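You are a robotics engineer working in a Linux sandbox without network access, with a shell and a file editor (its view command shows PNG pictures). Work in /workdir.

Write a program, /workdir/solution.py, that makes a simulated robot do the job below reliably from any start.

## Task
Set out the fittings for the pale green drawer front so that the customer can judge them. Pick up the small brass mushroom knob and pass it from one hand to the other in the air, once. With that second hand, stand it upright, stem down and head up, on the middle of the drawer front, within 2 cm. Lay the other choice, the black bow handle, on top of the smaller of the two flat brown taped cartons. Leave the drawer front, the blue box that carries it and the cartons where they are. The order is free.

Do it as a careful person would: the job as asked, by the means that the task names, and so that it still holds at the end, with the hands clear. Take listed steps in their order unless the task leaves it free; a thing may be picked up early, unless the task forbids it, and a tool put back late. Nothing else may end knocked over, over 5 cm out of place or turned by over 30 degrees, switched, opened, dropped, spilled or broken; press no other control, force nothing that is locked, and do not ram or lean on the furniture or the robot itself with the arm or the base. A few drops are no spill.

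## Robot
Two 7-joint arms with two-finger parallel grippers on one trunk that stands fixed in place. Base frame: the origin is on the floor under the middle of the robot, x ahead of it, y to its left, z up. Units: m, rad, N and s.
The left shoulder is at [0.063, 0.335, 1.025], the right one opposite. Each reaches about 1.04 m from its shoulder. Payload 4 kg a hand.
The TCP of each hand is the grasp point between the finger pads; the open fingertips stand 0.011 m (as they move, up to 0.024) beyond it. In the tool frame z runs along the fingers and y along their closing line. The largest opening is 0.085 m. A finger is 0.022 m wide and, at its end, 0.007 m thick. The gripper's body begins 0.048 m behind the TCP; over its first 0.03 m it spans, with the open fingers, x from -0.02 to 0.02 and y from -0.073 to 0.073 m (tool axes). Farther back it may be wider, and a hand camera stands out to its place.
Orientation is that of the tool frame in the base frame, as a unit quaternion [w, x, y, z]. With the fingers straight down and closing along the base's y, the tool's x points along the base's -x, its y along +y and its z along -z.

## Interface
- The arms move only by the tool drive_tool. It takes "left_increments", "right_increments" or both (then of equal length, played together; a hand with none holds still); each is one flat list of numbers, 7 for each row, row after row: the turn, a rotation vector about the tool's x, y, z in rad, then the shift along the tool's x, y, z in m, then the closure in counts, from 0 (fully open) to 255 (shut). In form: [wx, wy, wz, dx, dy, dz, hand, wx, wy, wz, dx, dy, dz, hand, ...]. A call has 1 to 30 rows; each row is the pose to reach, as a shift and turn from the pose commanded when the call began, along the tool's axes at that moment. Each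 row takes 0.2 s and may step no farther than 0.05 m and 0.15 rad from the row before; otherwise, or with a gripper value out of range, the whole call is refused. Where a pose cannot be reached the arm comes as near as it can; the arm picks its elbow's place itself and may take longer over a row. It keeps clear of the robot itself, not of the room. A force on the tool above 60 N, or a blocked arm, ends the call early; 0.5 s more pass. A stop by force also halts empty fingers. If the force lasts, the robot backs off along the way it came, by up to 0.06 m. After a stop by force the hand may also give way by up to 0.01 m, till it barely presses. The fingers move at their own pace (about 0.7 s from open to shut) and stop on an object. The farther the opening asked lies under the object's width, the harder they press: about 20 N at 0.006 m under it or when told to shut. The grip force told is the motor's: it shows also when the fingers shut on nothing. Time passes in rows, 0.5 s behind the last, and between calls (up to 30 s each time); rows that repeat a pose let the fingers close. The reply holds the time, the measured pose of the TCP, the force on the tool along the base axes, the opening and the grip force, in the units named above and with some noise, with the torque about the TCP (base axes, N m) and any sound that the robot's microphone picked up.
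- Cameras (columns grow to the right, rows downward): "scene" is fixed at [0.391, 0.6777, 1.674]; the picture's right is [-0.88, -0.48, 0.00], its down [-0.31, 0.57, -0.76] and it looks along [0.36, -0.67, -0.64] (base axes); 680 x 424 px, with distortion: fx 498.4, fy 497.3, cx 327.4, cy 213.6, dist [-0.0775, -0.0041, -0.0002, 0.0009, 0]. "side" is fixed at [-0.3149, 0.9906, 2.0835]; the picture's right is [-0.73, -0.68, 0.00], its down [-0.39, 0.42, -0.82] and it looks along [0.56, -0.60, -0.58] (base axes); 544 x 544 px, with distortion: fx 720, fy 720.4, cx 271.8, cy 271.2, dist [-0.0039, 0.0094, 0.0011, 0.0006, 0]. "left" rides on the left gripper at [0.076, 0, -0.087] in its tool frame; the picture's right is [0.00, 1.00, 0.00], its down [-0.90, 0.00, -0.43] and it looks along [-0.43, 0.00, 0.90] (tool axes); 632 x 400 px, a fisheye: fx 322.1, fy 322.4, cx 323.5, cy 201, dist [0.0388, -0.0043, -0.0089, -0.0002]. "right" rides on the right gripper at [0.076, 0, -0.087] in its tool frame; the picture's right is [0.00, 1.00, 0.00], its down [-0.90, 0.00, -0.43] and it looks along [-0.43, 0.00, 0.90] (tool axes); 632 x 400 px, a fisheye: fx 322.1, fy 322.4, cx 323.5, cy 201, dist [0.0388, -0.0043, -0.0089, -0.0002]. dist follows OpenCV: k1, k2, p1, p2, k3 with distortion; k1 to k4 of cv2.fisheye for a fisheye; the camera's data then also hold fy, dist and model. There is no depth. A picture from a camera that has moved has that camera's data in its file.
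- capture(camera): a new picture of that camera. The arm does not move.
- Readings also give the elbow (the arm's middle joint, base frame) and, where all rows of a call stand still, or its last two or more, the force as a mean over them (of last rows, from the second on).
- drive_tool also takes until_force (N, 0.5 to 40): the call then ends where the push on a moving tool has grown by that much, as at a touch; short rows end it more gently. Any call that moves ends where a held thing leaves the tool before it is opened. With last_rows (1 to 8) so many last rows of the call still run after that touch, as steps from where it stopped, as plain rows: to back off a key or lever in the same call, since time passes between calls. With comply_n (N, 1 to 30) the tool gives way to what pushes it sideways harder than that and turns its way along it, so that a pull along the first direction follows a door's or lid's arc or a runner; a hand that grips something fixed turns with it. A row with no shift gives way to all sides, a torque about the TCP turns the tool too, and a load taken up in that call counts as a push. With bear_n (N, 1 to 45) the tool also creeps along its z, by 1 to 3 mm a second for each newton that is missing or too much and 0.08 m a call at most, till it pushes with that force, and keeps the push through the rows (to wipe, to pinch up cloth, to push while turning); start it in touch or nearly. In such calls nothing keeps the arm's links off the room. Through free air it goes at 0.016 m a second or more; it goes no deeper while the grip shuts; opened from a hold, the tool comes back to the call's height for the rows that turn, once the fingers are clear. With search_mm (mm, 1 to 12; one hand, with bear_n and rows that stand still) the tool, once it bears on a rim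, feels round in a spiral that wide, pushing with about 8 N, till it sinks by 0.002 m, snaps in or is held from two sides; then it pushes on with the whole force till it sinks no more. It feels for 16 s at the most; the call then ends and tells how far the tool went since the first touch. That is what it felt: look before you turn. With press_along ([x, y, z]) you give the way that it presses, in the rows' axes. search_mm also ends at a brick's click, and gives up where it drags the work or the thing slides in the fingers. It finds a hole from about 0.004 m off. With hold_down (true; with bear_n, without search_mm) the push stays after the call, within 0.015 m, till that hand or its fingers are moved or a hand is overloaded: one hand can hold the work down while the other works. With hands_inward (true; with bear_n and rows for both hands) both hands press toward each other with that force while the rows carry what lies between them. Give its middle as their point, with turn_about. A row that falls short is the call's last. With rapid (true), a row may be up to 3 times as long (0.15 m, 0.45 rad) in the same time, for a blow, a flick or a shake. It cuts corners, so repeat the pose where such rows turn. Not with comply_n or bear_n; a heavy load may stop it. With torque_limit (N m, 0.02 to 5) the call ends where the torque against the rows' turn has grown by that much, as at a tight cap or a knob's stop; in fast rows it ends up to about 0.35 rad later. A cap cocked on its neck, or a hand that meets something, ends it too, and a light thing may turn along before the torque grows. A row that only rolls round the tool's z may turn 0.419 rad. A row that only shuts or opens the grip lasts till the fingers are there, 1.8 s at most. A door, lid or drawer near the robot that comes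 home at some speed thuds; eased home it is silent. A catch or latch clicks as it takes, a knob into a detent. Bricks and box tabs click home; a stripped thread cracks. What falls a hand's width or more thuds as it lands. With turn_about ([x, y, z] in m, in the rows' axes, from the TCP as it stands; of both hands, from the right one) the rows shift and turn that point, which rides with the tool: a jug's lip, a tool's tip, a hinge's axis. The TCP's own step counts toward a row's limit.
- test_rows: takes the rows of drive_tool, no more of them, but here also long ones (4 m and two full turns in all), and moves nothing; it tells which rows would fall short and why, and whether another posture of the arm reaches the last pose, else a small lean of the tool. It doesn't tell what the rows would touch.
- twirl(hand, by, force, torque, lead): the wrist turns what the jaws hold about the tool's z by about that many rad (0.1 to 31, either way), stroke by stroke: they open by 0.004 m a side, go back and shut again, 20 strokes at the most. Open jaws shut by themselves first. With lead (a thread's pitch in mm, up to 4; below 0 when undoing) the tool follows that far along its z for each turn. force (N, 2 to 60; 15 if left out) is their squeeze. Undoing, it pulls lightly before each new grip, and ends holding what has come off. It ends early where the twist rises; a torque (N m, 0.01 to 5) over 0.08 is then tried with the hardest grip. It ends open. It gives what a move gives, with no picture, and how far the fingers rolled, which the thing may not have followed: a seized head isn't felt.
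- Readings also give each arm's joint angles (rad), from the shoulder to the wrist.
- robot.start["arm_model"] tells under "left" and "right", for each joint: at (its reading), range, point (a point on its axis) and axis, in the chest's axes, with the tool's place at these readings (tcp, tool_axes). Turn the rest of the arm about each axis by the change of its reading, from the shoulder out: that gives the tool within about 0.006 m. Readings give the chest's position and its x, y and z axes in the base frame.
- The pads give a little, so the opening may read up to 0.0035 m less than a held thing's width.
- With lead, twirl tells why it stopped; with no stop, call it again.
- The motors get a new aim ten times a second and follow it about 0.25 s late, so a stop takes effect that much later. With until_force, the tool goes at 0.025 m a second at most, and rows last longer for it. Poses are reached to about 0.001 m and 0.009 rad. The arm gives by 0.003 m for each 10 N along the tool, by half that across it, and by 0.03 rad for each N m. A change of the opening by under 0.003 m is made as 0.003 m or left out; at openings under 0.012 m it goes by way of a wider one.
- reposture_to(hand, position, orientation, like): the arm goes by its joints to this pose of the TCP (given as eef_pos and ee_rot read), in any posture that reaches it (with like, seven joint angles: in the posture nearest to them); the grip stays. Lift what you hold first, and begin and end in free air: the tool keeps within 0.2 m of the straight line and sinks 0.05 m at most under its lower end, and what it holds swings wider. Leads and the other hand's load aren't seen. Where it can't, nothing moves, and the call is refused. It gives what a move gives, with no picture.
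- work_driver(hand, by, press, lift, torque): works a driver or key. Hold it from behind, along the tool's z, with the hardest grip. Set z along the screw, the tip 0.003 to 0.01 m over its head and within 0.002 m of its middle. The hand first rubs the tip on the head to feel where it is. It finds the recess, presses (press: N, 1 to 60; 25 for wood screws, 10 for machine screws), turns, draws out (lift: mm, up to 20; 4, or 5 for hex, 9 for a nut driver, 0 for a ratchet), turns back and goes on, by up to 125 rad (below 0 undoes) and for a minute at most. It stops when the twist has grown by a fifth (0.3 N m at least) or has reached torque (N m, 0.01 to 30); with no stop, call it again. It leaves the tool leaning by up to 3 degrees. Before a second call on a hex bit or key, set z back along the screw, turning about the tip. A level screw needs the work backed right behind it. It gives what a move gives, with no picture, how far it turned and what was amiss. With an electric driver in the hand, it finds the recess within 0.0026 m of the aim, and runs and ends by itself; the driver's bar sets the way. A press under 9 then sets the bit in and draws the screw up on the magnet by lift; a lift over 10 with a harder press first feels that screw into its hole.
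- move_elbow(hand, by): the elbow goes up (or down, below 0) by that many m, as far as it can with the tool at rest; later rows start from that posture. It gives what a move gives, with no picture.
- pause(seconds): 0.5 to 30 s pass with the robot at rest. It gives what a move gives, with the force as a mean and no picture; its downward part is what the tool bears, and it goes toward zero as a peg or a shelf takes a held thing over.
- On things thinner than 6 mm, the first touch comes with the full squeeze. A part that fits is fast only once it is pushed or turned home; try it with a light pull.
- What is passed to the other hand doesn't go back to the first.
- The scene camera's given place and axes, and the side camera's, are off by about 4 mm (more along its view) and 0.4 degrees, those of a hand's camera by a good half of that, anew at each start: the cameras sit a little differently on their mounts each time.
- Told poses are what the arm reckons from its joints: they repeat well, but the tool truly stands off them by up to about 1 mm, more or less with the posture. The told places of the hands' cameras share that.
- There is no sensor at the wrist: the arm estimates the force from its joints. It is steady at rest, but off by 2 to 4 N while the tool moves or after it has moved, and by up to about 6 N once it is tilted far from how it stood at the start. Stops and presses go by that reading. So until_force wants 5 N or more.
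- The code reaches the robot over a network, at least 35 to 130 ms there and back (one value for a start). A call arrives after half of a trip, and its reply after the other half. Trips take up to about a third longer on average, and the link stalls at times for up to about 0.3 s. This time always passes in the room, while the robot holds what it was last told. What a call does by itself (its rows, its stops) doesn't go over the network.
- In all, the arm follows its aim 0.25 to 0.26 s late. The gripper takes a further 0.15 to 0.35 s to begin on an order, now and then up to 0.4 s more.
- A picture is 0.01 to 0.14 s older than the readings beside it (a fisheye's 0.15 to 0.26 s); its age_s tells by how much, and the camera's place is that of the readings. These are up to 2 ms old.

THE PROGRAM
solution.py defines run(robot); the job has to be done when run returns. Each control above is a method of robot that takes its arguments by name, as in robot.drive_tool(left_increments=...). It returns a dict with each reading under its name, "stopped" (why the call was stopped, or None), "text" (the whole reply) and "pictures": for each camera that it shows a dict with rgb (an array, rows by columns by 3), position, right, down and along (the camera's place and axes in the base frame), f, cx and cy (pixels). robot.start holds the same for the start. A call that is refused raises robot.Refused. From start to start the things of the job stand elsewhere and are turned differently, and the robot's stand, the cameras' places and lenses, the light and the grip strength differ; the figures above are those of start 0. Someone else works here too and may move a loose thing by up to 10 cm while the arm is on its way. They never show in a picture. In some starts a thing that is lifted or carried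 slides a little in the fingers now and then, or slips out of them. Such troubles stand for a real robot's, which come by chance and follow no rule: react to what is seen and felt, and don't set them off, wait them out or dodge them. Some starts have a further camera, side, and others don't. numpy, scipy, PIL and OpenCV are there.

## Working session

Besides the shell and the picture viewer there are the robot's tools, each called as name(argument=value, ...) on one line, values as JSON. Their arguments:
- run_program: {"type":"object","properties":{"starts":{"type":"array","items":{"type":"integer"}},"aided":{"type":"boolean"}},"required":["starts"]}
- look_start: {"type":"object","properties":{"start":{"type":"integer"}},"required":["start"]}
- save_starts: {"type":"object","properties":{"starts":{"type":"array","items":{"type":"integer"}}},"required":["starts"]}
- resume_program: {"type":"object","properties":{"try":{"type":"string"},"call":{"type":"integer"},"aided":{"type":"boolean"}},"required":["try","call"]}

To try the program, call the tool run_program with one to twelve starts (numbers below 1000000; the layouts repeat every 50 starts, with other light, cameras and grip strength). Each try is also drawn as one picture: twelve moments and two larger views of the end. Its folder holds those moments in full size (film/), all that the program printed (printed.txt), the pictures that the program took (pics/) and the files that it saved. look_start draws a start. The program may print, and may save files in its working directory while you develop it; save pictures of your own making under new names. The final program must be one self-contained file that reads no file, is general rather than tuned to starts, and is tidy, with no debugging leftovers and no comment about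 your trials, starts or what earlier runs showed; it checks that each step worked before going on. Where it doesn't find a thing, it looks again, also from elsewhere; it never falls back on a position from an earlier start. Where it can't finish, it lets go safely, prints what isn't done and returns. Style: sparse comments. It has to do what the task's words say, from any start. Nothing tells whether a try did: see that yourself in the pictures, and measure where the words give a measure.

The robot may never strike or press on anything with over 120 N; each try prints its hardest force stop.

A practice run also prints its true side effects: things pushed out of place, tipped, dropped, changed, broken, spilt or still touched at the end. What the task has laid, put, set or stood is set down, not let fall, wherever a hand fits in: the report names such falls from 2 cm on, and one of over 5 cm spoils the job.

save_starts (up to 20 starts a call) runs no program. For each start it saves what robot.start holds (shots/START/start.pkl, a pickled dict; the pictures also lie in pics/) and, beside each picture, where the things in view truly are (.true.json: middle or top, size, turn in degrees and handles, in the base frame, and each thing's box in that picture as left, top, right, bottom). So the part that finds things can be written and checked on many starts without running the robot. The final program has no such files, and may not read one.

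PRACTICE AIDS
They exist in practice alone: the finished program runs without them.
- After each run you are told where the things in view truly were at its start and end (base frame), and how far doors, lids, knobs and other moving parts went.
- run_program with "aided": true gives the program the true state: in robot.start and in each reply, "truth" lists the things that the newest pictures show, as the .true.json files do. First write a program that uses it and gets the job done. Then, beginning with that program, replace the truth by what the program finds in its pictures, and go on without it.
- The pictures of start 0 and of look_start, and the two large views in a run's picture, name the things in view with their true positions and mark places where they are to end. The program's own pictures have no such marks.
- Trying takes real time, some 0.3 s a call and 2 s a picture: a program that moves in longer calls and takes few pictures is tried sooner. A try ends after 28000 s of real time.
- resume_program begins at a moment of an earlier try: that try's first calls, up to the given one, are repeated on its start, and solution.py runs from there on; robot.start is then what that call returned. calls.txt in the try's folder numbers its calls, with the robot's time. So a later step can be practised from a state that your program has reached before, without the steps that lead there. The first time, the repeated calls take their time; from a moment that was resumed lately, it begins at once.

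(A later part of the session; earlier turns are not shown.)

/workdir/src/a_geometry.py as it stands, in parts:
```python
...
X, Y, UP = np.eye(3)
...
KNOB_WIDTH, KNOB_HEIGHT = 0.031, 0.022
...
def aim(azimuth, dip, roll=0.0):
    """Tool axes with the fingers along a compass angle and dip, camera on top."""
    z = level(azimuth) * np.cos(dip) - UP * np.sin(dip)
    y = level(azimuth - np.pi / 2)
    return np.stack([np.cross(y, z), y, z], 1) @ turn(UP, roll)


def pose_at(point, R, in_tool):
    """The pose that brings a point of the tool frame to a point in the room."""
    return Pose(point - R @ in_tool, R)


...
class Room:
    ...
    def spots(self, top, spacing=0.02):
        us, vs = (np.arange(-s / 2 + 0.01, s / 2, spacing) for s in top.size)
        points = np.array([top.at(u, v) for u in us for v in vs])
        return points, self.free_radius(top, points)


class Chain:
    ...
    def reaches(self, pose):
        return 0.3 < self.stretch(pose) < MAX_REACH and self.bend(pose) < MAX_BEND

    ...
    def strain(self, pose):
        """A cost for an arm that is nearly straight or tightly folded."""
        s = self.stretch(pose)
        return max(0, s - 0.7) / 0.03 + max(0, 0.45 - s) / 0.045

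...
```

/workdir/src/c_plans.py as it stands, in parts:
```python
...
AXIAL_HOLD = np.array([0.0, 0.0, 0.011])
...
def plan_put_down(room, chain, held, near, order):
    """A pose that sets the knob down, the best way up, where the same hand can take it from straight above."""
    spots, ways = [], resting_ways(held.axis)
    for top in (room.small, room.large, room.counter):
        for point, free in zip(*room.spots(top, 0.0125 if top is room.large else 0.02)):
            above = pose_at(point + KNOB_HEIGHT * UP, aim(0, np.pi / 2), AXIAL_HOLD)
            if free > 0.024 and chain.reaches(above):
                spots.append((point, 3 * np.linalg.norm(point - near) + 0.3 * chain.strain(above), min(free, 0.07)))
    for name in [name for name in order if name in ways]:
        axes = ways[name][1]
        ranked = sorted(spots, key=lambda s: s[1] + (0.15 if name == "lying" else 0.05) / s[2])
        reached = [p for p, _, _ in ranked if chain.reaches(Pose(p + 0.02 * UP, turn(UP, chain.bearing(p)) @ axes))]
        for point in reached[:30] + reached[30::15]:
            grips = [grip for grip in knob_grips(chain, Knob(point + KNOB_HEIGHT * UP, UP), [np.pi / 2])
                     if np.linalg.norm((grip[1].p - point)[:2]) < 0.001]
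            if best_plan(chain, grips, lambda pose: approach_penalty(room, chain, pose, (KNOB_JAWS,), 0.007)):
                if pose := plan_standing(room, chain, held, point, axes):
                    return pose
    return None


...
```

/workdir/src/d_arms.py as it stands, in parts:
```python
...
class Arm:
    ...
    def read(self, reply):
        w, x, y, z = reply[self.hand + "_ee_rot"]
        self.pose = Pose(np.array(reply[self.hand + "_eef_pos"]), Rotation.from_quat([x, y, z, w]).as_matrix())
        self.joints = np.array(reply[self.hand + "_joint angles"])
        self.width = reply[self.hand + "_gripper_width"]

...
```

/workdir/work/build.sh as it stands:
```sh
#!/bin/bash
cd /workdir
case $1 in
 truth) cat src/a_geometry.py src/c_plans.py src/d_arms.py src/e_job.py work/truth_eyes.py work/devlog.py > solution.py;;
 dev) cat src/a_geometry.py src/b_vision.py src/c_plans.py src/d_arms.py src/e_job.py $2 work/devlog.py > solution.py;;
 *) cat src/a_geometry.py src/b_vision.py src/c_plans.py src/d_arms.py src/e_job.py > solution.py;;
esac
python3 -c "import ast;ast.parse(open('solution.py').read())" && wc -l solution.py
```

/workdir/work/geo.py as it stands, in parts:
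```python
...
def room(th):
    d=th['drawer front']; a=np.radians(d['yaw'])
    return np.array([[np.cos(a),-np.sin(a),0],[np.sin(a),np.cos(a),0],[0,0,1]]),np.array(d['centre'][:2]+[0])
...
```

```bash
        if stopped:
            reply = self.robot.pause(seconds=0.6)
        for arm in (self, self.other):
            arm.read(reply)
            if not arm.holds():
                arm.load = None
        if stopped:
            self.goal = self.pose
        return stopped

    def holds(self):
        return self.closure == 255 and self.width > 0.004

    def span(self):
        return round(float(np.clip(self.width, 0.002, 0.085)), 3)

    def body(self, pose, joints):
        """Points on the hand and the arm, and how thick it is round them."""
        hand, links = pose.p + np.vstack(hand_points(self.span()))[::5] @ pose.R.T, self.chain.links(joints)
        return np.vstack([hand, links]), np.r_[np.full(len(hand), 0.005), np.full(len(links), 0.048)]

    def drive(self, poses, **options):
        """Plays a row for each pose; tells why the arm stopped early, if it did."""
        poses = [step for a, b in zip([self.goal] + poses, poses) for step in way([a, b], 0.045)]
        for first in range(0, len(poses), 30):
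            part, (p, R) = poses[first:first + 30], self.goal
            rows = [float(x) for pose in part for x in (*rotvec(R.T @ pose.R), *(R.T @ (pose.p - p)), self.closure)]
            reply = self.robot.drive_tool(**{self.hand + "_increments": rows}, **options)
            self.goal = part[-1]
            if stopped := self.take(reply):
                return stopped
        distance, angle = apart(self.goal, self.pose)
        if distance > 0.012 or angle > 0.07:
            self.goal = self.pose
            return "the arm fell short"
        return None

    def follow(self, poses):
        if reason := self.drive(poses):
            raise Setback(f"{self.hand} hand: {reason}")

    def steps_to(self, pose, step):
        steps = [self.chain.within_reach(p) for p in way([self.goal, pose], step)]
        return steps + steps[-1:]

    def line(self, pose, step):
        self.follow(self.steps_to(pose, step))

    def touch(self, pose, force, step):
        """Creeps to a pose, or till something is in the way; tells how far off it ended."""
        self.drive(way([self.goal, pose], step) + [pose], until_force=force)
        return apart(self.goal, pose)[0]

    def jaws(self, width):
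        self.closure = int(round(np.interp(width, OPENINGS, CLOSURES)))
        if abs(self.width - width) > 0.002:
            self.drive([self.goal])
        if width and abs(self.width - width) > 0.004:
            self.drive([self.goal] * 3)

    def grip(self, least, most):
        self.jaws(0)
        self.drive([self.goal] * 2)
        return least < self.width < most

    def withdraw(self, by):
        """Draws the fingers back along their length."""
        near = backed(self.goal, 0.03)
        steps = way([self.goal, near], 0.006) + way([near, backed(self.goal, by)], 0.015)
        self.drive([self.chain.within_reach(pose) for pose in steps + steps[-1:]])

    def travel(self, room, goal):
        """Goes to a pose by a free way; tells whether there was one."""
        if max(apart(self.goal, goal)) < 0.001:
            return True
        for margin in (0.03 if self.load is None else 0.017, 0.011):
            if steps := Router(self, room, goal, margin).search():
                self.follow(steps)
                return True
        return False

    def rest_pose(self, yaw):
        azimuth = yaw + np.sign(self.chain.shoulder[1]) * 0.15
        return Pose(self.chain.shoulder + 0.42 * level(azimuth) + 0.28 * UP, aim(azimuth, np.radians(32)))

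    def unwind(self, pose):
        """Goes through free air to a pose, into an elbow-up posture."""
        x, y, z, w = Rotation.from_matrix(pose.R).as_quat().tolist()
        reply = self.robot.reposture_to(hand=self.hand, position=pose.p.tolist(), orientation=[w, x, y, z],
                                        like=self.chain.posture(pose).tolist())
        self.goal = pose
        if stopped := self.take(reply):
            raise Setback(f"{self.hand} hand: {stopped}")

    def rest(self, room):
        """Goes out of the way if it can; tells whether it did."""
        pose = self.rest_pose(room.yaw)
        if max(apart(self.goal, pose)) > 0.03 and not self.travel(room, pose):
            return False
        if abs(wrapped(self.joints - self.chain.posture(pose))).max() > 0.6:
            self.unwind(pose)
        return True
E
cat > src/e_job.py <<'E'


# The job

SPOTTERS = {"knob": spot_knob, "handle": spot_handle}
OUTLINES = {"knob": knob_points, "handle": handle_points}


class Job:
    def __init__(self, robot):
        self.robot = robot
        self.arms = left, right = [Arm(robot, hand) for hand in HANDS]
        left.other, right.other = right, left
        self.eyes = Eyes(robot.start, self.arms)
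        self.room, self.last_seen, self.placed = None, {}, set()
        self.swings = cycle(degrees(0, 0, 30, -30, 0, 50, -50))
        self.active, self.held = left, None
        self.giver, self.passed = None, False

    # Looking and moving

    def look(self, arm):
        return self.eyes.hand_view(self.robot.capture(camera=arm.hand)["pictures"][arm.hand], arm)

    def views_in_place(self):
        yield from map(self.look, self.arms)
        for camera in self.eyes.fixed:
            yield View(self.robot.capture(camera=camera)["pictures"][camera])

    def look_at(self, target, **wishes):
        """A close view of a point, by the hand that has the better place for it; None if neither has one."""
        plans = [(plan[0] - 1.5 * (arm is self.active), plan[1], arm) for arm in self.arms
                 if not arm.holds() and (plan := plan_view(self.room, arm.chain, target, **wishes))]
        if not plans:
            return None
        _, pose, arm = min(plans, key=lambda plan: plan[0])
        if arm.width < 0.03:
            arm.jaws(KNOB_JAWS)
        self.go(arm, pose)
        return self.look(arm)

    def go(self, arm, pose, make_way=True):
        """Travels to a pose; an idle other arm makes way."""
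        room, self.active = self.room, arm
        if not make_way and arm.travel(room, pose):
            return
        if not arm.other.holds():
            arm.other.rest(room)
        if not (arm.travel(room, pose) or not arm.holds() and arm.rest(room) and arm.travel(room, pose)):
            raise Setback(f"{arm.hand} hand: no free way")

    def by_distance(self, point):
        return sorted(self.arms, key=lambda arm: np.linalg.norm(point - arm.chain.shoulder))

    def survey(self):
        """Finds the drawer front and the cartons."""
        for yaw in degrees(0, -22, 22):
            for arm in sorted(self.arms, key=lambda arm: -yaw * arm.chain.shoulder[1]):
                arm.unwind(arm.rest_pose(yaw))
            if front := find_front(self.views_in_place()):
                break
        else:
            raise Setback("the drawer front was not found")
        self.room, self.active = Room(front), self.by_distance(front.top)[0]
        if view := self.look_at(front.at(-0.03, 0.02), distance=0.34):
            self.room = room = Room(measured(view, front, "green"))
            room.small = measured(view, room.small, "brown", [room.front, room.box])
            room.large = measured(view, room.large, "brown", [room.front, room.box, room.small])
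            if knob := spot_knob(view, room):
                self.note("knob", knob)
        return True

    def measure_front(self, view):
        if np.linalg.norm(view.eye - self.room.front.top) < 0.42:
            self.room.set_front(measured(view, self.room.front, "green"))

    def search_views(self, name):
        """Views of the place where a thing was last, and then of everywhere it may have gone."""
        room, last = self.room, self.last_seen.get(name)
        if last is not None:
            yield self.look_at(last, swing=next(self.swings))
        yield from self.views_in_place()
        places = [top.at(u * top.size[0], v * top.size[1]) + 0.01 * UP for top, us, vs in (
            (room.front, [0], [0]), (room.small, [0, 0.35], [-0.28, 0.28]), (room.large, [-0.4], [-0.25, 0.25]),
            (room.counter, [-0.25, 0.2], [-0.2, 0.3]), (room.oven, [-0.28], [-0.25, 0.25])) for u in us for v in vs]
        first = last if last is not None else (room.small if name == "knob" else room.counter).top
        for place in sorted(places, key=lambda place: np.linalg.norm(place - first)):
            yield self.look_at(place, swing=next(self.swings))

    def search(self, name):
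        """Finds a thing; one that is seen from afar or only in part gets a closer look."""
        room, spot = self.room, SPOTTERS[name]
        room.loose.pop(name, None)
        for view in filter(None, self.search_views(name)):
            thing = spot(view, room)
            if thing and (np.linalg.norm(thing[0] - view.eye) > 0.35 or view.sees(OUTLINES[name](thing), room.blocks()).mean() < 0.7):
                room.loose[name] = footprint(thing)
                view = self.look_at(thing[0] - 0.005 * UP) or view
                del room.loose[name]
                thing = spot(view, room) or spot(view, room, thing)
            if thing:
                self.measure_front(view)
                self.note(name, thing)
                return thing
        raise Setback(f"the {name} was not found")

    def note(self, name, thing):
        self.last_seen[name] = thing[0]
        self.room.loose[name] = footprint(thing)

    def note_below(self, name, arm):
        """Keeps in mind where a thing lands if it leaves the hand here."""
        point = arm.pose.p + 0.012 * arm.pose.R[:, 2]
        self.last_seen[name] = np.r_[point[:2], max(self.room.height_under(point), OVEN_TOP) + 0.012]

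    # Picking up and setting down

    def pick(self, arm, name, thing, pose, jaws, widths):
        """Brings the fingers round a thing, looking on the way, and grips it; gives the thing as last seen."""
        self.note(name, thing)
        arm.jaws(jaws)
        self.go(arm, arm.chain.within_reach(backed(pose, 0.07)))
        self.placed.discard(name)
        for back in (0.03, 0.0, None):
            seen = SPOTTERS[name](self.look(arm), self.room, thing)
            if seen is None and back == 0.03:
                raise Setback(f"the {name} is not where it was")
            seen = seen or thing
            shift, twist = displacement(thing, seen)
            self.note(name, seen)
            if np.linalg.norm(shift) > (0.015 if back == 0.03 else 0.007) or abs(twist) > 0.2:
                raise Setback(f"the {name} has moved")
            spin = turn(UP, twist)
            pose, thing = Pose(seen[0] + spin @ (pose.p - thing[0]), spin @ pose.R), seen
            if back:
                arm.line(backed(pose, back), 0.01)
            elif (back == 0 or np.linalg.norm(shift) > 0.001) and arm.touch(pose, 12, 0.004) > 0.004:
                raise Setback(f"the fingers met something on the way to the {name}")
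        if not arm.grip(*widths):
            arm.jaws(jaws)
            raise Setback(f"the grip on the {name} failed")
        del self.room.loose[name]
        return thing

    def carry(self, arm, pose, make_way=True):
        """Lifts a load that is still down, and takes it to a pose."""
        if make_way:
            arm.other.rest(self.room)
        if self.room.distance(arm.goal.p + arm.load @ arm.goal.R.T) < 0.008:
            arm.line(shifted(arm.goal, 0.018 * UP), 0.005)
        self.go(arm, arm.chain.within_reach(pose), make_way=False)
        if not arm.holds():
            raise Setback("the load has slipped out")

    def lower(self, arm, pose, slack, jaws):
        """Lowers the load till the top bears it, lets go and draws back."""
        for force in (6, 9):
            if arm.touch(shifted(pose, -slack * UP), force, 0.0025) < slack + 0.004 or not arm.holds():
                break
        arm.jaws(jaws)
        arm.withdraw(0.07)

    def back_off(self):
        """After a setback, empty hands leave what they are close to."""
        for arm in self.arms:
            if self.room and not arm.holds() and self.room.gap(arm.goal, arm.span()) < 0.03:
                if self.room.gap(arm.chain.within_reach(backed(arm.goal, 0.05)), arm.span()) > 0.008:
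                    arm.withdraw(0.05)

    def let_go(self):
        """Sets down whatever is still held, on the top below it."""
        for arm in self.arms:
            if arm.holds():
                height = arm.pose.p[2] - max(self.room.height_under(arm.pose.p), OVEN_TOP)
                self.lower(arm, shifted(arm.goal, -height * UP), 0, KNOB_JAWS)

    def persist(self, step, tries):
        """Repeats a step till it finds its work done."""
        for _ in range(tries):
            try:
                if step():
                    return True
            except (Setback, self.robot.Refused) as setback:
                print("Setback:", setback)
                self.back_off()
        self.let_go()
        return False

    # The handle

    def handle_step(self):
        arm = next((arm for arm in self.arms if arm.holds()), None)
        if arm is None:
            handle = self.search("handle")
            points = handle_points(handle)
            laid = abs(points[:, 2].min() - SMALL_TOP) < 0.006 and self.room.small.inset(points).min() > 0
            if laid and "handle" in self.placed:
                return True
            del self.room.loose["handle"]
            for arm in self.by_distance(handle.bar):
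                if plan := plan_handle_pick(self.room, arm.chain, handle):
                    break
            else:
                self.note("handle", handle)
                if laid:
                    return True
                raise Setback("the handle is out of reach")
            handle = self.pick(arm, "handle", handle, plan[1], HANDLE_JAWS, (0.005, 0.016))
            self.held = handle_in_tool(handle, arm.pose)
            arm.load = handle_points(self.held)
        self.lay_handle(arm)
        return False

    def lay_handle(self, arm):
        """Lays the handle on the small carton or, if this grip can't, where it is easier to take."""
        room = self.room
        plan = (plan_laying(room, arm.chain, self.held, room.small, free_spots(room, room.small, 0.03, 0.015))
                or plan_laying(room, arm.chain, self.held, room.counter, handy_spots(room, arm.chain), 10))
        if plan is None:
            raise Setback("no place for the handle is within reach")
        try:
            self.carry(arm, shifted(plan[1], 0.018 * UP))
        finally:
            self.note_below("handle", arm)
        self.lower(arm, plan[1], 0.002, 0.03)
        self.placed.add("handle")

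    # The knob

    def knob_stands(self, knob):
        offset = self.room.front.local(knob.head)
        return knob.axis[2] > 0.95 and abs(offset[2] - KNOB_HEIGHT) < 0.008 and np.linalg.norm(offset[:2]) < 0.0175

    def knob_step(self):
        arm = self.giver and (self.giver.other if self.passed else self.giver)
        if arm is None or not arm.holds():
            knob = self.search("knob")
            if self.passed and "knob" in self.placed and self.knob_stands(knob):
                return True
            arm = self.pick_knob(knob)
        try:
            by_rim = self.check_hold(arm)
            if by_rim and not self.passed and can_pass(self.held):
                self.pass_knob()
            elif by_rim and self.passed and (pose := plan_on_front(self.room, arm.chain, self.held)):
                self.set_down(arm, pose)
            else:
                order = ("upright", "lying", "inverted") if self.passed else ("upright", "inverted", "lying")
                pose = plan_put_down(self.room, arm.chain, self.held, arm.pose.p, order)
                if pose is None:
                    self.note_below("knob", arm)
                    self.let_go()
                    raise Setback("no place for the knob is within reach")
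                self.set_down(arm, pose)
        except Setback:
            self.note_below("knob", self.giver.other if self.passed else self.giver)
            raise
        return False

    def pick_knob(self, knob):
        room, passed_hold = self.room, Knob(PASS_HOLD, held_axis(PASS_DIP))
        del room.loose["knob"]
        if self.passed:
            arms = [self.giver.other]
        else:
            arms = [self.giver, self.giver.other] if self.giver else self.by_distance(knob.head)
            arms = [arm for arm in arms if plan_on_front(room, arm.other.chain, passed_hold)] or arms
        for arm in arms:
            if plan := plan_knob_pick(room, arm.chain, knob, taker_wish if self.passed else giver_wish):
                break
        else:
            self.note("knob", knob)
            raise Setback("the knob is out of reach")
        if not self.passed:
            self.giver = arm
        knob = self.pick(arm, "knob", knob, plan[1], KNOB_JAWS, (0.02 if is_lying(knob) else 0.027, 0.036))
        self.held = knob_in_tool(knob, arm.pose)
        return arm

    def check_hold(self, arm):
        """Measures how the knob sits in the fingers; tells whether they have it across the rim."""
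        if not arm.holds():
            raise Setback("the knob has slipped out")
        by_rim = abs(arm.width - KNOB_WIDTH) < 0.0025
        if by_rim:
            self.held = spot_held_knob(self.look(arm), self.held) or self.held
        arm.load = knob_points(self.held)
        return by_rim

    def set_down(self, arm, pose):
        """Sets the knob down, unless it has shifted in the fingers so far that it needs a new plan."""
        planned, was_by_rim = self.held, abs(arm.width - KNOB_WIDTH) < 0.0025
        self.carry(arm, shifted(pose, 0.018 * UP), make_way=False)
        by_rim = self.check_hold(arm)
        slide = pose.R @ (self.held.head - planned.head)
        if by_rim != was_by_rim or np.linalg.norm(slide[:2]) > 0.004 or planned.axis @ self.held.axis < 0.98:
            return
        self.note_below("knob", arm)
        self.lower(arm, shifted(pose, -slide), 0.003 if by_rim else 0.012, KNOB_JAWS)
        self.placed.add("knob")

    def pass_knob(self):
        giver, taker, room = self.giver, self.giver.other, self.room
        plan = plan_pass(room, giver.chain, taker.chain, UP * np.sign(self.held.axis[2]))
        if plan is None:
            raise Setback("the hands can't meet")
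        pose, side = plan
        taker.jaws(PASS_JAWS)
        ready = backed(taker_pose(pose, self.held, side), 0.09)
        if is_ready := taker.travel(room, ready):
            self.measure_front(self.look(taker))
        self.carry(giver, pose, make_way=not is_ready)
        self.go(taker, ready)
        taker.line(backed(taker_pose(giver.pose, self.held, side), 0.04), 0.012)
        try:
            if not (self.check_hold(giver) and can_pass(self.held)):
                raise Setback("the knob has shifted in the fingers")
            meeting = taker_pose(giver.pose, self.held, side)
            taker.line(backed(meeting, 0.03), 0.006)
            if taker.touch(meeting, 8, 0.005) > 0.003 or not giver.holds() or not taker.grip(0.028, 0.034):
                raise Setback("the second hand did not get hold of the knob")
        except Setback:
            taker.jaws(PASS_JAWS)
            taker.withdraw(0.07)
            raise
        self.held = knob_in_tool(knob_in_room(self.held, giver.pose), taker.pose)
        giver.jaws(0.04)
        self.passed = taker.holds()
        giver.withdraw(0.07)
        self.active = taker
        if not taker.holds():
            raise Setback("the knob has slipped out")

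    def clear_hands(self):
        return all([arm.rest(self.room) for arm in self.arms])


def run(robot):
    job = Job(robot)
    if not job.persist(job.survey, 2):
        print("Not done: the drawer front was not found, so nothing was moved.")
        return
    steps = {"the handle does not lie on the small carton": (job.handle_step, 12),
             "the knob was not passed and stood on the drawer front": (job.knob_step, 25)}
    # The second round sees that everything still holds.
    for _ in range(2):
        undone = [lack for lack, (step, tries) in steps.items() if not job.persist(step, tries)]
    if not job.persist(job.clear_hands, 3):
        undone.append("the hands are not clear")
    print("Not done: " + "; ".join(undone) + "." if undone else "Done.")
E
sed -i 's/^from itertools import product/from itertools import cycle, product/' src/a_geometry.py
cat > work/devlog.py <<'E'


# DEV: logging
import pickle as _pickle, time as _time, traceback as _tb, sys as _sys
_KEEP = ("_eef_pos", "_ee_rot", "_gripper_width", "joint angles")
_JOB = []
class _Spy:
    def __init__(s, robot):
        s.r = robot; s.start = robot.start; s.Refused = robot.Refused; s.state = dict(robot.start); s.log = []; s.n = 0; s.t = _time.process_time()
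        _pickle.dump({k: v for k, v in robot.start.items() if k != "pictures"}, open("start.pkl", "wb"))
        _SPY.append(s); s.truth = {t["name"]: t for t in robot.start.get("truth") or []}
    def __getattr__(s, name):
        def call(**kw):
            cpu = _time.process_time() - s.t
            try: r = getattr(s.r, name)(**kw)
            finally: s.t = _time.process_time()
            s.n += 1; s.state.update({k: v for k, v in r.items() if k != "pictures"})
            who = "<".join(f.name for f in _tb.extract_stack()[::-1][1:8] if f.name not in ("drive", "follow", "persist", "run", "_run", "<genexpr>", "<listcomp>", "views", "<module>", "take", "travel", "wrapped_", "knob_step", "handle_step", "_run_code", "_run_module_code", "run_path"))
            if name == "capture":
                s.truth = {t["name"]: t for t in r.get("truth") or []}
                keep = {k: v for k, v in s.state.items() if k.endswith(_KEEP)}
                s.log.append(dict(keep, n=s.n, camera=kw["camera"], who=who, truth=r.get("truth"), held=_JOB and _JOB[0].held and [np.array(x) for x in _JOB[0].held]))
                _pickle.dump(s.log, open("log.pkl", "wb"))
                _log(s.n, "capture", kw["camera"], who, "cpu %.1f" % cpu if cpu > 1.5 else "")
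            elif name != "pause":
                h = kw.get("hand") or ("left" if "left_increments" in kw else "right")
                rows = len(kw.get(h + "_increments", [])) // 7
                odd = [k for k in r if "reach" in k or "sound" in k or "heard" in k]
                _log(s.n, "t%.0f" % r["clock"], h[0].upper(), who, rows, np.round(r[h + "_eef_pos"], 3).tolist(), "q", np.round(r[h + "_joint angles"], 1).tolist(), "w%.1f" % (1e3 * r[h + "_gripper_width"]), "F", r[h + "_ft_force"], "STOP " + r["stopped"][:80] if r["stopped"] else "", [(k, r[k]) for k in odd] or "", "cpu %.1f" % cpu if cpu > 1.5 else "")
            return r
        return call
_SPY = []
_LOGF = open("dev.txt", "w", buffering=1)
def _log(*a): _print(*a, file=_LOGF)
_print = print
def print(*a): _log("!!", *a)
def _wrap(name):
    f = globals()[name]
    def wrapped_(view, *a, **k):
        r = f(view, *a, **k); T = _SPY[0].truth; msg = ""
        t = T.get("bow handle" if "handle" in name else "brass knob")
        if name == "measured":
            t = T.get({.3: "drawer front", .262: "runner kit carton"}.get(round(a[0].size[0], 3)))
            _log("   measured", a[0].size, "kept" if r is a[0] else "moved %s yaw %.1f" % (np.round(1e3 * (r.top - a[0].top)[:2], 1), np.degrees(r.yaw)), "err %s" % np.round(1e3 * (r.top - t["centre"])[:2], 1) if t else ""); return r
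        if r is not None:
            w = knob_in_room(r, view.pose) if "held" in name else r
            c = w.bar + .0115 * w.posts if "handle" in name else w.head - .009 * w.axis
            msg = "at %s " % np.round(c, 3) + ("yaw %.0f" % np.degrees(heading(w.along)) if "handle" in name else "tilt %.0f az %.0f" % (np.degrees(np.arccos(np.clip(w.axis[2], -1, 1))), np.degrees(heading(w.axis))))
            if "held" in name: msg += " hold %s a%.0f ay%.2f" % (np.round(1e3 * r.head, 1), np.degrees(hold_angle(r.axis)), r.axis[1])
            if t: msg += " | err %s" % np.round(1e3 * (c - t["centre"]), 1)
        _log("  ", name, "guess" if len(a) > 1 else "", msg or "None", "| true %s tilt %s yaw %s" % (t["centre"], t["tilt"], t["yaw"]) if t else "", np.round(getattr(view, "last", []), 2))
        return r
    globals()[name] = wrapped_
for _n in ("spot_knob", "spot_handle", "spot_held_knob", "measured"): _wrap(_n)
SPOTTERS.update(knob=spot_knob, handle=spot_handle)
_drive = Arm.drive
def drive(self, poses, **o):
    r = _drive(self, poses, **o); d, a = apart(self.goal, self.pose)
    if d > .0015 or a > .012: _log("   off %.1f mm %.3f rad" % (1e3 * d, a))
    return r
Arm.drive = drive
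_init = Job.__init__
def _i(self, robot): _init(self, robot); _JOB.append(self)
Job.__init__ = _i
_search = Router.search
def search(self, *a):
    t = _time.process_time(); r = _search(self, *a)
    if r is None: _log("   NO ROUTE", self.arm.hand, self.margin, "spacing %.3f" % self.goal_spacing, "t%.1f" % (_time.process_time() - t))
    return r
Router.search = search
_run = run
def run(robot):
    try: _run(_Spy(robot))
    finally: _LOGF.flush(); _print([l.strip()[3:60] for l in open("dev.txt") if l.startswith("!!")][-12:])
E
python3 - <<'E'
b=open('/workdir/src/b_vision.py').read()
b=b.replace('''    if share < 0.4:
        return None
''','''    view.last = support, share
    if share < 0.4:
        return None
''')
open('/workdir/src/b_vision.py','w').write(b)
E
work/build.sh dev; cat work/offline.py | head -50; cat work/geo.py | sed -n 1,60p | grep -n "def "
```

```text
1680 solution.py
import sys,time; sys.path.insert(0,'/workdir/work')
from geo import load
exec(open('/workdir/src/a_geometry.py').read()+open('/workdir/src/c_plans.py').read())
np.set_printoptions(linewidth=200,suppress=True,precision=3)
def desc(room,ch,pose,w):
    z=pose.R[:,2]; return 'az%4d dip%3d roll%3d st%.3f gap%4.1f'%(np.degrees(heading(-pose.R[:,1])-np.pi/2+np.pi)%360-180,np.degrees(np.arctan2(-z[2],pose.R[2,0])),np.degrees(np.arcsin(pose.R[2,1])),ch.stretch(pose),1e3*room.gap(pose,w))
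def true_handle(t):
    a=level(np.radians(t['yaw'])); n=np.cross(UP,a); return Handle(np.array(t['centre'])-.0115*n,a,n)
if __name__=='__main__':
 for i in eval(sys.argv[1]):
    s,th=load(i); D=th['drawer front']; room=Room(D['centre'],np.radians(D['yaw'])); ch={h:Chain(s,h) for h in HANDS}
    if 'k' in sys.argv[2]:
        K=Knob(np.array(th['brass knob']['centre'])+.007*UP,UP); t0=time.time()
        g,t=('right','left') if i==29 else ('left','right')
        pk=plan_knob_pick(room,ch[g],K,giver_wish); t1=time.time()
        if not pk: print(i,'NO PICK'); continue
        held=knob_in_tool(K,pk[1])
        rg=plan_put_down(room,ch[g],held,K.head,['upright']); t2=time.time()
        ps=plan_pass(room,ch[g],ch[t],-UP); t3=time.time();ps2=plan_pass(room,ch[g],ch[t],UP)
        pl=plan_on_front(room,ch[t],Knob(PASS_HOLD,held_axis(PASS_DIP))); t4=time.time()
        print(i,'K',room.front.local(K.head)[:2],desc(room,ch[g],pk[1],KNOB_JAWS),'| rg',rg and room.front.local(rg.p+rg.R@held.head)[:2],'| pass',[ps and (room.front.local(ps[0].p+ps[0].R@AXIAL_HOLD)[[0,2]]) for ps in (ps,ps2)],'| place',pl and desc(room,ch[t],pl,KNOB_JAWS),pl and '%.0f'%(1e3*np.linalg.norm(room.front.local(pl.p+pl.R@PASS_HOLD)[:2])),'t',np.diff([t0,t1,t2,t3,t4]).round(0),flush=True)
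    if 'h' in sys.argv[2]:
        H=true_handle(th['bow handle']); t0=time.time(); c=ch['right']
        pk=plan_handle_pick(room,c,H); t1=time.time()
        if not pk: print(i,'NO HANDLE PICK', H.bar, np.degrees(wrapped(heading(H.along)-c.bearing(H.bar),np.pi)), np.linalg.norm((H.bar-c.shoulder)[:2])); continue
        held=handle_in_tool(H,pk[1]); pl=plan_laying(room,c,held,room.small,free_spots(room,room.small,.03,.015)); t2=time.time()
        print(i,'H r%.2f rel%4d'%(np.linalg.norm((H.bar-c.shoulder)[:2]),np.degrees(wrapped(heading(H.along)-c.bearing(H.bar),np.pi))),desc(room,c,pk[1],HANDLE_JAWS),'| lay',pl and (desc(room,c,pl[1],HANDLE_JAWS),room.front.local(pl[1].p)[:2],round(pl[0],1)),np.diff([t0,t1,t2]).round(0),flush=True)
2:def project(pic, P):
15:def rays(pic, uv):
30:def load(i):
35:def room(th):
38:def drawbox(im,pic,R,o,lo,hi,col,sc=1):
51:def loadpic(png):
```

```bash
cd /workdir/work && sed -i "s/room=Room(D\['centre'\],np.radians(D\['yaw'\]))/room=Room(Slab((*D['centre'][:2],FRONT_TOP),np.radians(D['yaw']),FRONT_SIZE,.018))/; s/+.007\*UP/+.009*UP/" offline.py && export OMP_NUM_THREADS=1 OPENBLAS_NUM_THREADS=1 && (python3 offline.py "range(0,25)" k > o1.txt 2>&1 & python3 offline.py "range(25,50)" k > o2.txt 2>&1; wait); cat o1.txt o2.txt | sed 's/array//g; s/  */ /g' | cut -c1-215
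```

```text
0 K [0.105 0.151] az -28 dip 35 roll 0 st0.697 gap10.5 | rg [-0.128 0.254] | pass [([-0.02 , 0.065]), ([-0.02 , 0.065])] | place az 55 dip 14 roll 0 st0.655 gap10.7 8 t [0. 0. 0. 1.]
1 K [0.038 0.189] az 10 dip 50 roll 0 st0.598 gap12.2 | rg [-0.128 0.242] | pass [([-0.02 , 0.065]), ([-0.02 , 0.065])] | place az 53 dip 14 roll 0 st0.640 gap10.5 8 t [0. 0. 1. 1.]
2 K [0.064 0.216] az 0 dip 50 roll 0 st0.653 gap12.2 | rg [-0.118 0.342] | pass [([-0.02 , 0.065]), ([-0.02 , 0.065])] | place az 55 dip 14 roll 0 st0.622 gap10.7 8 t [0. 0. 0. 1.]
3 K [0.072 0.15 ] az -33 dip 50 roll 0 st0.696 gap 9.2 | rg [-0.128 0.242] | pass [([-0.02 , 0.065]), ([-0.02 , 0.065])] | place az 55 dip 14 roll 0 st0.623 gap10.7 8 t [0. 0. 0. 1.]
4 K [0.032 0.186] az 2 dip 49 roll 0 st0.676 gap12.2 | rg [-0.127 0.217] | pass [([-0.02 , 0.065]), ([-0.02 , 0.065])] | place az 52 dip 14 roll 0 st0.677 gap 8.9 8 t [0. 0. 0. 1.]
5 K [-0.075 0.166] az -6 dip 50 roll 0 st0.575 gap12.2 | rg [-0.127 0.229] | pass [([-0.02 , 0.065]), ([-0.02 , 0.065])] | place az 55 dip 14 roll 0 st0.655 gap10.7 8 t [0. 0. 0. 1.]
6 K [0.138 0.122] az -49 dip 25 roll 0 st0.714 gap 7.4 | rg [-0.128 0.242] | pass [([-0.02 , 0.065]), ([-0.02 , 0.065])] | place az 53 dip 14 roll 0 st0.591 gap 9.7 8 t [0. 0. 0. 1.]
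7 K [-0.057 0.242] az 7 dip 50 roll 0 st0.551 gap12.2 | rg [-0.128 0.254] | pass [([-0.02 , 0.065]), ([-0.02 , 0.065])] | place az 54 dip 14 roll 0 st0.637 gap10.7 8 t [0. 0. 1. 1.]
8 K [-0.017 0.138] az -57 dip 49 roll 0 st0.678 gap10.0 | rg [-0.127 0.204] | pass [([-0.02 , 0.065]), ([-0.02 , 0.065])] | place az 55 dip 14 roll 0 st0.623 gap10.7 8 t [0. 0. 0. 1.]
9 K [0.035 0.21 ] az 0 dip 49 roll 0 st0.630 gap12.2 | rg [-0.118 0.342] | pass [([-0.02 , 0.065]), ([-0.02 , 0.065])] | place az 55 dip 14 roll 0 st0.623 gap10.7 8 t [0. 0. 0. 1.]
10 K [-0.055 0.169] az -6 dip 50 roll 0 st0.547 gap12.2 | rg [-0.127 0.217] | pass [([-0.02 , 0.065]), ([-0.02 , 0.065])] | place az 56 dip 14 roll 0 st0.613 gap10.7 8 t [0. 0. 0. 1.]
11 K [0.126 0.224] az 7 dip 45 roll 0 st0.695 gap12.1 | rg [-0.128 0.254] | pass [([-0.02 , 0.065]), ([-0.02 , 0.065])] | place az 52 dip 14 roll 0 st0.655 gap 9.6 8 t [0. 0. 1. 1.]
12 K [0.105 0.229] az 12 dip 50 roll 0 st0.667 gap12.2 | rg [-0.118 0.342] | pass [([-0.02 , 0.065]), ([-0.02 , 0.065])] | place az 52 dip 14 roll 0 st0.640 gap10.5 8 t [0. 0. 1. 1.]
13 K [-0.036 0.205] az -3 dip 50 roll 0 st0.565 gap12.2 | rg [-0.128 0.242] | pass [([-0.02 , 0.065]), ([-0.02 , 0.065])] | place az 56 dip 14 roll 0 st0.612 gap10.7 8 t [0. 0. 0. 1.]
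14 K [0.111 0.154] az -30 dip 40 roll 0 st0.691 gap12.1 | rg [-0.128 0.242] | pass [([-0.02 , 0.065]), ([-0.02 , 0.065])] | place az 54 dip 14 roll 0 st0.637 gap10.7 8 t [0. 0. 1. 1.]
15 K [0.026 0.253] az 0 dip 50 roll 0 st0.574 gap12.2 | rg [-0.043 0.257] | pass [([-0.02 , 0.065]), ([-0.02 , 0.065])] | place az 54 dip 14 roll 0 st0.558 gap10.7 8 t [0. 0. 1. 1.]
16 K [0.086 0.208] az 10 dip 49 roll 0 st0.645 gap12.2 | rg [-0.118 0.342] | pass [([-0.02 , 0.065]), ([-0.02 , 0.065])] | place az 52 dip 14 roll 0 st0.640 gap10.5 8 t [0. 0. 1. 1.]
17 K [0.148 0.213] az -5 dip 40 roll 0 st0.688 gap12.1 | rg [-0.106 0.343] | pass [([-0.02 , 0.065]), ([-0.02 , 0.065])] | place az 53 dip 14 roll 0 st0.591 gap 9.7 8 t [0. 0. 0. 1.]
18 K [-0.031 0.16 ] az -6 dip 49 roll 0 st0.620 gap12.2 | rg [-0.128 0.242] | pass [([-0.02 , 0.065]), ([-0.02 , 0.065])] | place az 55 dip 14 roll 0 st0.655 gap10.7 8 t [0. 0. 0. 1.]
19 K [0.027 0.145] az -45 dip 50 roll 0 st0.680 gap12.2 | rg [-0.127 0.217] | pass [([-0.02 , 0.065]), ([-0.02 , 0.065])] | place az 56 dip 14 roll 0 st0.613 gap10.7 8 t [0. 0. 0. 1.]
20 K [0.11 0.177] az 1 dip 50 roll 0 st0.702 gap10.2 | rg [-0.128 0.254] | pass [([-0.02 , 0.065]), ([-0.02 , 0.065])] | place az 54 dip 14 roll 0 st0.637 gap10.7 8 t [0. 0. 1. 1.]
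21 K [0.137 0.29 ] az 2 dip 49 roll 0 st0.679 gap12.2 | rg [-0.043 0.257] | pass [([-0.02 , 0.065]), ([-0.02 , 0.065])] | place az 54 dip 14 roll 0 st0.558 gap10.7 8 t [0. 0. 1. 1.]
22 K [-0.015 0.16 ] az -14 dip 50 roll 0 st0.588 gap10.0 | rg [-0.127 0.217] | pass [([-0.02 , 0.065]), ([-0.02 , 0.065])] | place az 54 dip 14 roll 0 st0.637 gap10.7 8 t [0. 0. 1. 1.]
23 K [-0.044 0.18 ] az 13 dip 50 roll 0 st0.576 gap12.2 | rg [-0.126 0.179] | pass [([-0.02 , 0.065]), ([-0.02 , 0.065])] | place az 53 dip 14 roll 0 st0.709 gap10.7 8 t [0. 0. 0. 1.]
24 K [0.15 0.083] az -21 dip 37 roll 19 st0.713 gap-7.6 | rg [-0.127 0.217] | pass [([-0.02 , 0.065]), ([-0.02 , 0.065])] | place az 53 dip 14 roll 0 st0.597 gap 9.3 8 t [1. 0. 0. 1.]
25 K [0.132 0.122] az -50 dip 25 roll 0 st0.724 gap 8.2 | rg [-0.128 0.242] | pass [([-0.02 , 0.065]), ([-0.02 , 0.065])] | place az 55 dip 14 roll 0 st0.623 gap10.7 8 t [0. 0. 0. 1.]
26 K [0.092 0.275] az -2 dip 50 roll 0 st0.680 gap12.2 | rg [-0.106 0.343] | pass [([-0.02 , 0.065]), ([-0.02 , 0.065])] | place az 53 dip 14 roll 0 st0.591 gap 9.7 8 t [0. 0. 0. 1.]
27 K [0.141 0.23 ] az -1 dip 50 roll 0 st0.678 gap12.2 | rg [-0.043 0.237] | pass [([-0.02 , 0.065]), ([-0.02 , 0.065])] | place az 54 dip 14 roll 0 st0.558 gap10.7 8 t [0. 0. 1. 1.]
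28 K [0.027 0.276] az 5 dip 50 roll 0 st0.625 gap12.2 | rg [-0.118 0.342] | pass [([-0.02 , 0.065]), ([-0.02 , 0.065])] | place az 55 dip 14 roll 0 st0.623 gap10.7 8 t [0. 0. 0. 1.]
29 K [0.139 0.272] az -3 dip 40 roll 0 st0.686 gap12.1 | rg [ 0.077 -0.183] | pass [([-0.06 , 0.065]), ([-0.06 , 0.065])] | place az -53 dip 21 roll 0 st0.730 gap 3.8 11 t [0. 0. 2. 1.]
30 K [0.088 0.138] az -42 dip 35 roll 0 st0.675 gap 9.8 | rg [-0.128 0.242] | pass [([-0.02 , 0.065]), ([-0.02 , 0.065])] | place az 55 dip 14 roll 0 st0.623 gap10.7 8 t [0. 0. 0. 1.]
31 K [0.075 0.26 ] az 0 dip 49 roll 0 st0.620 gap12.2 | rg [-0.043 0.257] | pass [([-0.02 , 0.065]), ([-0.02 , 0.065])] | place az 54 dip 14 roll 0 st0.558 gap10.7 8 t [0. 0. 1. 1.]
32 K [0.137 0.121] az -47 dip 25 roll 0 st0.731 gap 4.4 | rg [-0.128 0.242] | pass [([-0.02 , 0.065]), ([-0.02 , 0.065])] | place az 54 dip 14 roll 0 st0.637 gap10.7 8 t [1. 0. 0. 1.]
33 K [0.063 0.203] az 3 dip 50 roll 0 st0.655 gap12.2 | rg [-0.128 0.254] | pass [([-0.02 , 0.065]), ([-0.02 , 0.065])] | place az 54 dip 14 roll 0 st0.637 gap10.7 8 t [0. 0. 1. 1.]
34 K [-0.063 0.234] az 2 dip 50 roll 0 st0.586 gap12.2 | rg [-0.128 0.254] | pass [([-0.02 , 0.065]), ([-0.02 , 0.065])] | place az 53 dip 14 roll 0 st0.664 gap10.5 8 t [0. 0. 0. 1.]
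35 K [-0.051 0.191] az -1 dip 49 roll 0 st0.546 gap12.2 | rg [-0.128 0.242] | pass [([-0.02 , 0.065]), ([-0.02 , 0.065])] | place az 55 dip 14 roll 0 st0.623 gap10.7 8 t [0. 0. 1. 1.]
36 K [0.106 0.232] az 1 dip 50 roll 0 st0.698 gap12.2 | rg [-0.118 0.342] | pass [([-0.02 , 0.065]), ([-0.02 , 0.065])] | place az 55 dip 14 roll 0 st0.623 gap10.7 8 t [0. 0. 1. 1.]
37 K [0.1 0.163] az -14 dip 50 roll 0 st0.696 gap10.5 | rg [-0.128 0.242] | pass [([-0.02 , 0.065]), ([-0.02 , 0.065])] | place az 54 dip 14 roll 0 st0.637 gap10.7 8 t [0. 0. 1. 1.]
38 K [-0.036 0.155] az -7 dip 50 roll 0 st0.616 gap12.2 | rg [-0.128 0.242] | pass [([-0.02 , 0.065]), ([-0.02 , 0.065])] | place az 55 dip 14 roll 0 st0.655 gap10.7 8 t [0. 0. 0. 1.]
39 K [0.146 0.135] az -35 dip 25 roll 0 st0.702 gap10.0 | rg [-0.128 0.242] | pass [([-0.02 , 0.065]), ([-0.02 , 0.065])] | place az 52 dip 14 roll 0 st0.655 gap 9.6 8 t [0. 0. 1. 1.]
40 K [0.141 0.148] az -26 dip 39 roll 0 st0.703 gap10.4 | rg [-0.128 0.242] | pass [([-0.02 , 0.065]), ([-0.02 , 0.065])] | place az 55 dip 14 roll 0 st0.623 gap10.7 8 t [0. 0. 0. 1.]
41 K [-0.058 0.197] az -4 dip 50 roll 0 st0.546 gap12.2 | rg [-0.128 0.242] | pass [([-0.02 , 0.065]), ([-0.02 , 0.065])] | place az 56 dip 14 roll 0 st0.613 gap10.7 8 t [0. 0. 0. 1.]
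42 K [-0.074 0.143] az -8 dip 50 roll 0 st0.528 gap12.2 | rg [-0.126 0.192] | pass [([-0.02 , 0.065]), ([-0.02 , 0.065])] | place az 54 dip 14 roll 0 st0.637 gap10.7 8 t [0. 0. 1. 1.]
43 K [0.076 0.282] az 5 dip 50 roll 0 st0.667 gap12.2 | rg [-0.118 0.342] | pass [([-0.02 , 0.065]), ([-0.02 , 0.065])] | place az 55 dip 14 roll 0 st0.623 gap10.7 8 t [0. 0. 1. 1.]
44 K [0.139 0.285] az 5 dip 40 roll 0 st0.684 gap12.1 | rg [-0.118 0.342] | pass [([-0.02 , 0.065]), ([-0.02 , 0.065])] | place az 55 dip 14 roll 0 st0.623 gap10.7 8 t [0. 0. 1. 1.]
45 K [0.061 0.154] az -33 dip 50 roll 0 st0.685 gap12.2 | rg [-0.128 0.242] | pass [([-0.02 , 0.065]), ([-0.02 , 0.065])] | place az 55 dip 14 roll 0 st0.623 gap10.7 8 t [0. 0. 1. 1.]
46 K [0.064 0.242] az 2 dip 45 roll 0 st0.681 gap12.1 | rg [-0.128 0.254] | pass [([-0.02 , 0.065]), ([-0.02 , 0.065])] | place az 53 dip 14 roll 0 st0.664 gap10.5 8 t [0. 0. 1. 1.]
47 K [0.072 0.16 ] az -22 dip 50 roll 0 st0.685 gap11.5 | rg [-0.128 0.242] | pass [([-0.02 , 0.065]), ([-0.02 , 0.065])] | place az 54 dip 14 roll 0 st0.637 gap10.7 8 t [0. 0. 1. 1.]
48 K [0.032 0.154] az -29 dip 50 roll 0 st0.640 gap10.4 | rg [-0.127 0.229] | pass [([-0.02 , 0.065]), ([-0.02 , 0.065])] | place az 52 dip 14 roll 0 st0.640 gap10.5 8 t [0. 0. 1. 1.]
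49 K [-0.041 0.258] az 8 dip 50 roll 0 st0.566 gap12.2 | rg [-0.128 0.254] | pass [([-0.02 , 0.065]), ([-0.02 , 0.065])] | place az 54 dip 14 roll 0 st0.637 gap10.7 8 t [0. 0. 1. 1.]
```

```bash
cd /workdir && python3 - <<'E'
c=open('src/c_plans.py').read()
old=c[c.index("    for top in (room.small, room.large, room.counter):\n        for point, free in zip"):c.index("    for name in [name for name in order")]
new='''    for top in (room.small, room.large, room.counter):
        points, frees = room.spots(top, 0.0125 if top is room.large else 0.02)
        for point, free, hazard in zip(points, frees, room.hazard(points, 0.09)):
            above = pose_at(point + KNOB_HEIGHT * UP, aim(0, np.pi / 2), AXIAL_HOLD)
            if free > 0.024 and chain.reaches(above):
                spots.append((point, 3 * np.linalg.norm(point - near) + 0.3 * chain.strain(above) + hazard, min(free, 0.07)))
'''
open('src/c_plans.py','w').write(c.replace(old,new))
E
cd work; python3 offline.py "[2,15,17,29]" k | sed 's/array//g; s/  */ /g' | cut -c1-215; cd ..; work/build.sh dev
```

```text
2 K [0.064 0.216] az 0 dip 50 roll 0 st0.653 gap12.2 | rg [-0.128 0.254] | pass [([-0.02 , 0.065]), ([-0.02 , 0.065])] | place az 55 dip 14 roll 0 st0.622 gap10.7 8 t [0. 0. 0. 1.]
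15 K [0.026 0.253] az 0 dip 50 roll 0 st0.574 gap12.2 | rg [-0.043 0.257] | pass [([-0.02 , 0.065]), ([-0.02 , 0.065])] | place az 54 dip 14 roll 0 st0.558 gap10.7 8 t [0. 0. 1. 1.]
17 K [0.148 0.213] az -5 dip 40 roll 0 st0.688 gap12.1 | rg [-0.128 0.254] | pass [([-0.02 , 0.065]), ([-0.02 , 0.065])] | place az 53 dip 14 roll 0 st0.591 gap 9.7 8 t [0. 0. 0. 1.]
29 K [0.139 0.272] az -3 dip 40 roll 0 st0.686 gap12.1 | rg [ 0.077 -0.183] | pass [([-0.06 , 0.065]), ([-0.06 , 0.065])] | place az -53 dip 21 roll 0 st0.730 gap 3.8 11 t [0. 0. 2. 1.]
1681 solution.py
```

run_program(starts=[5,14,21], aided=true)

```text
start 5: the program ran to its end; ended at 255 s after 112 calls; force stops 0; side effects: none; picture: runs/013_start5/film.png
truly, at the start (base frame, m): brass knob middle [0.795, 0.246, 0.988], turned 98.0 degrees; drawer front middle [0.87, 0.08, 1.058], turned 0.0 degrees; bow handle middle [0.798, -0.582, 0.876], turned -62.0 degrees; runner kit carton middle [0.908, 0.097, 0.947], turned -90.0 degrees
truly, at the end (base frame, m): brass knob middle [0.863, 0.076, 1.08], turned 67.0 degrees; drawer front middle [0.87, 0.08, 1.058], turned 0.0 degrees; bow handle middle [0.905, -0.113, 0.981], turned 14.0 degrees; runner kit carton middle [0.908, 0.097, 0.947], turned -90.0 degrees
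truly, parts that move: lunch box lid turns from 0 (shut) to 105 (open) degrees: -0 at the start, -0 to -0 on the way, -0 at the end; hood filter flap turns from 0 (shut) to 70 (open) degrees: 0 at the start, 0 to 0 on the way, 0 at the end
['Setback: right hand: stopped in row 5 (right hand): the h', 'Done.']

start 14: the program ran to its end; ended at 229 s after 92 calls; force stops 0; side effects: none; picture: runs/013_start14/film.png
truly, at the start (base frame, m): brass knob middle [0.931, 0.334, 0.988], turned 40.0 degrees; drawer front middle [0.82, 0.18, 1.058], turned 0.0 degrees; bow handle middle [0.545, -0.357, 0.876], turned -15.0 degrees; runner kit carton middle [0.858, 0.197, 0.947], turned -90.0 degrees
truly, at the end (base frame, m): brass knob middle [0.814, 0.175, 1.08], turned 54.0 degrees; drawer front middle [0.82, 0.18, 1.058], turned 0.0 degrees; bow handle middle [0.854, -0.01, 0.981], turned 11.0 degrees; runner kit carton middle [0.858, 0.197, 0.947], turned -89.0 degrees
truly, parts that move: lunch box lid turns from 0 (shut) to 105 (open) degrees: -0 at the start, -0 to -0 on the way, -0 at the end; oven temperature dial turns from 0 (shut) to 270 (open) degrees: 0 at the start, 0 to 0 on the way, 0 at the end
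['Done.']

start 21: the program ran to its end; ended at 230 s after 91 calls; force stops 0; side effects: none; picture: runs/013_start21/film.png
truly, at the start (base frame, m): brass knob middle [0.907, 0.37, 0.988], turned -62.0 degrees; drawer front middle [0.77, 0.08, 1.058], turned 0.0 degrees; bow handle middle [0.598, -0.576, 0.876], turned -105.0 degrees; runner kit carton middle [0.808, 0.097, 0.947], turned -90.0 degrees
truly, at the end (base frame, m): brass knob middle [0.762, 0.075, 1.08], turned -99.0 degrees; drawer front middle [0.769, 0.079, 1.058], turned 0.0 degrees; bow handle middle [0.803, -0.111, 0.981], turned 16.0 degrees; runner kit carton middle [0.808, 0.097, 0.947], turned -90.0 degrees
truly, parts that move: lunch box lid turns from 0 (shut) to 105 (open) degrees: -0 at the start, -0 to -0 on the way, -0 at the end
['Done.']
```

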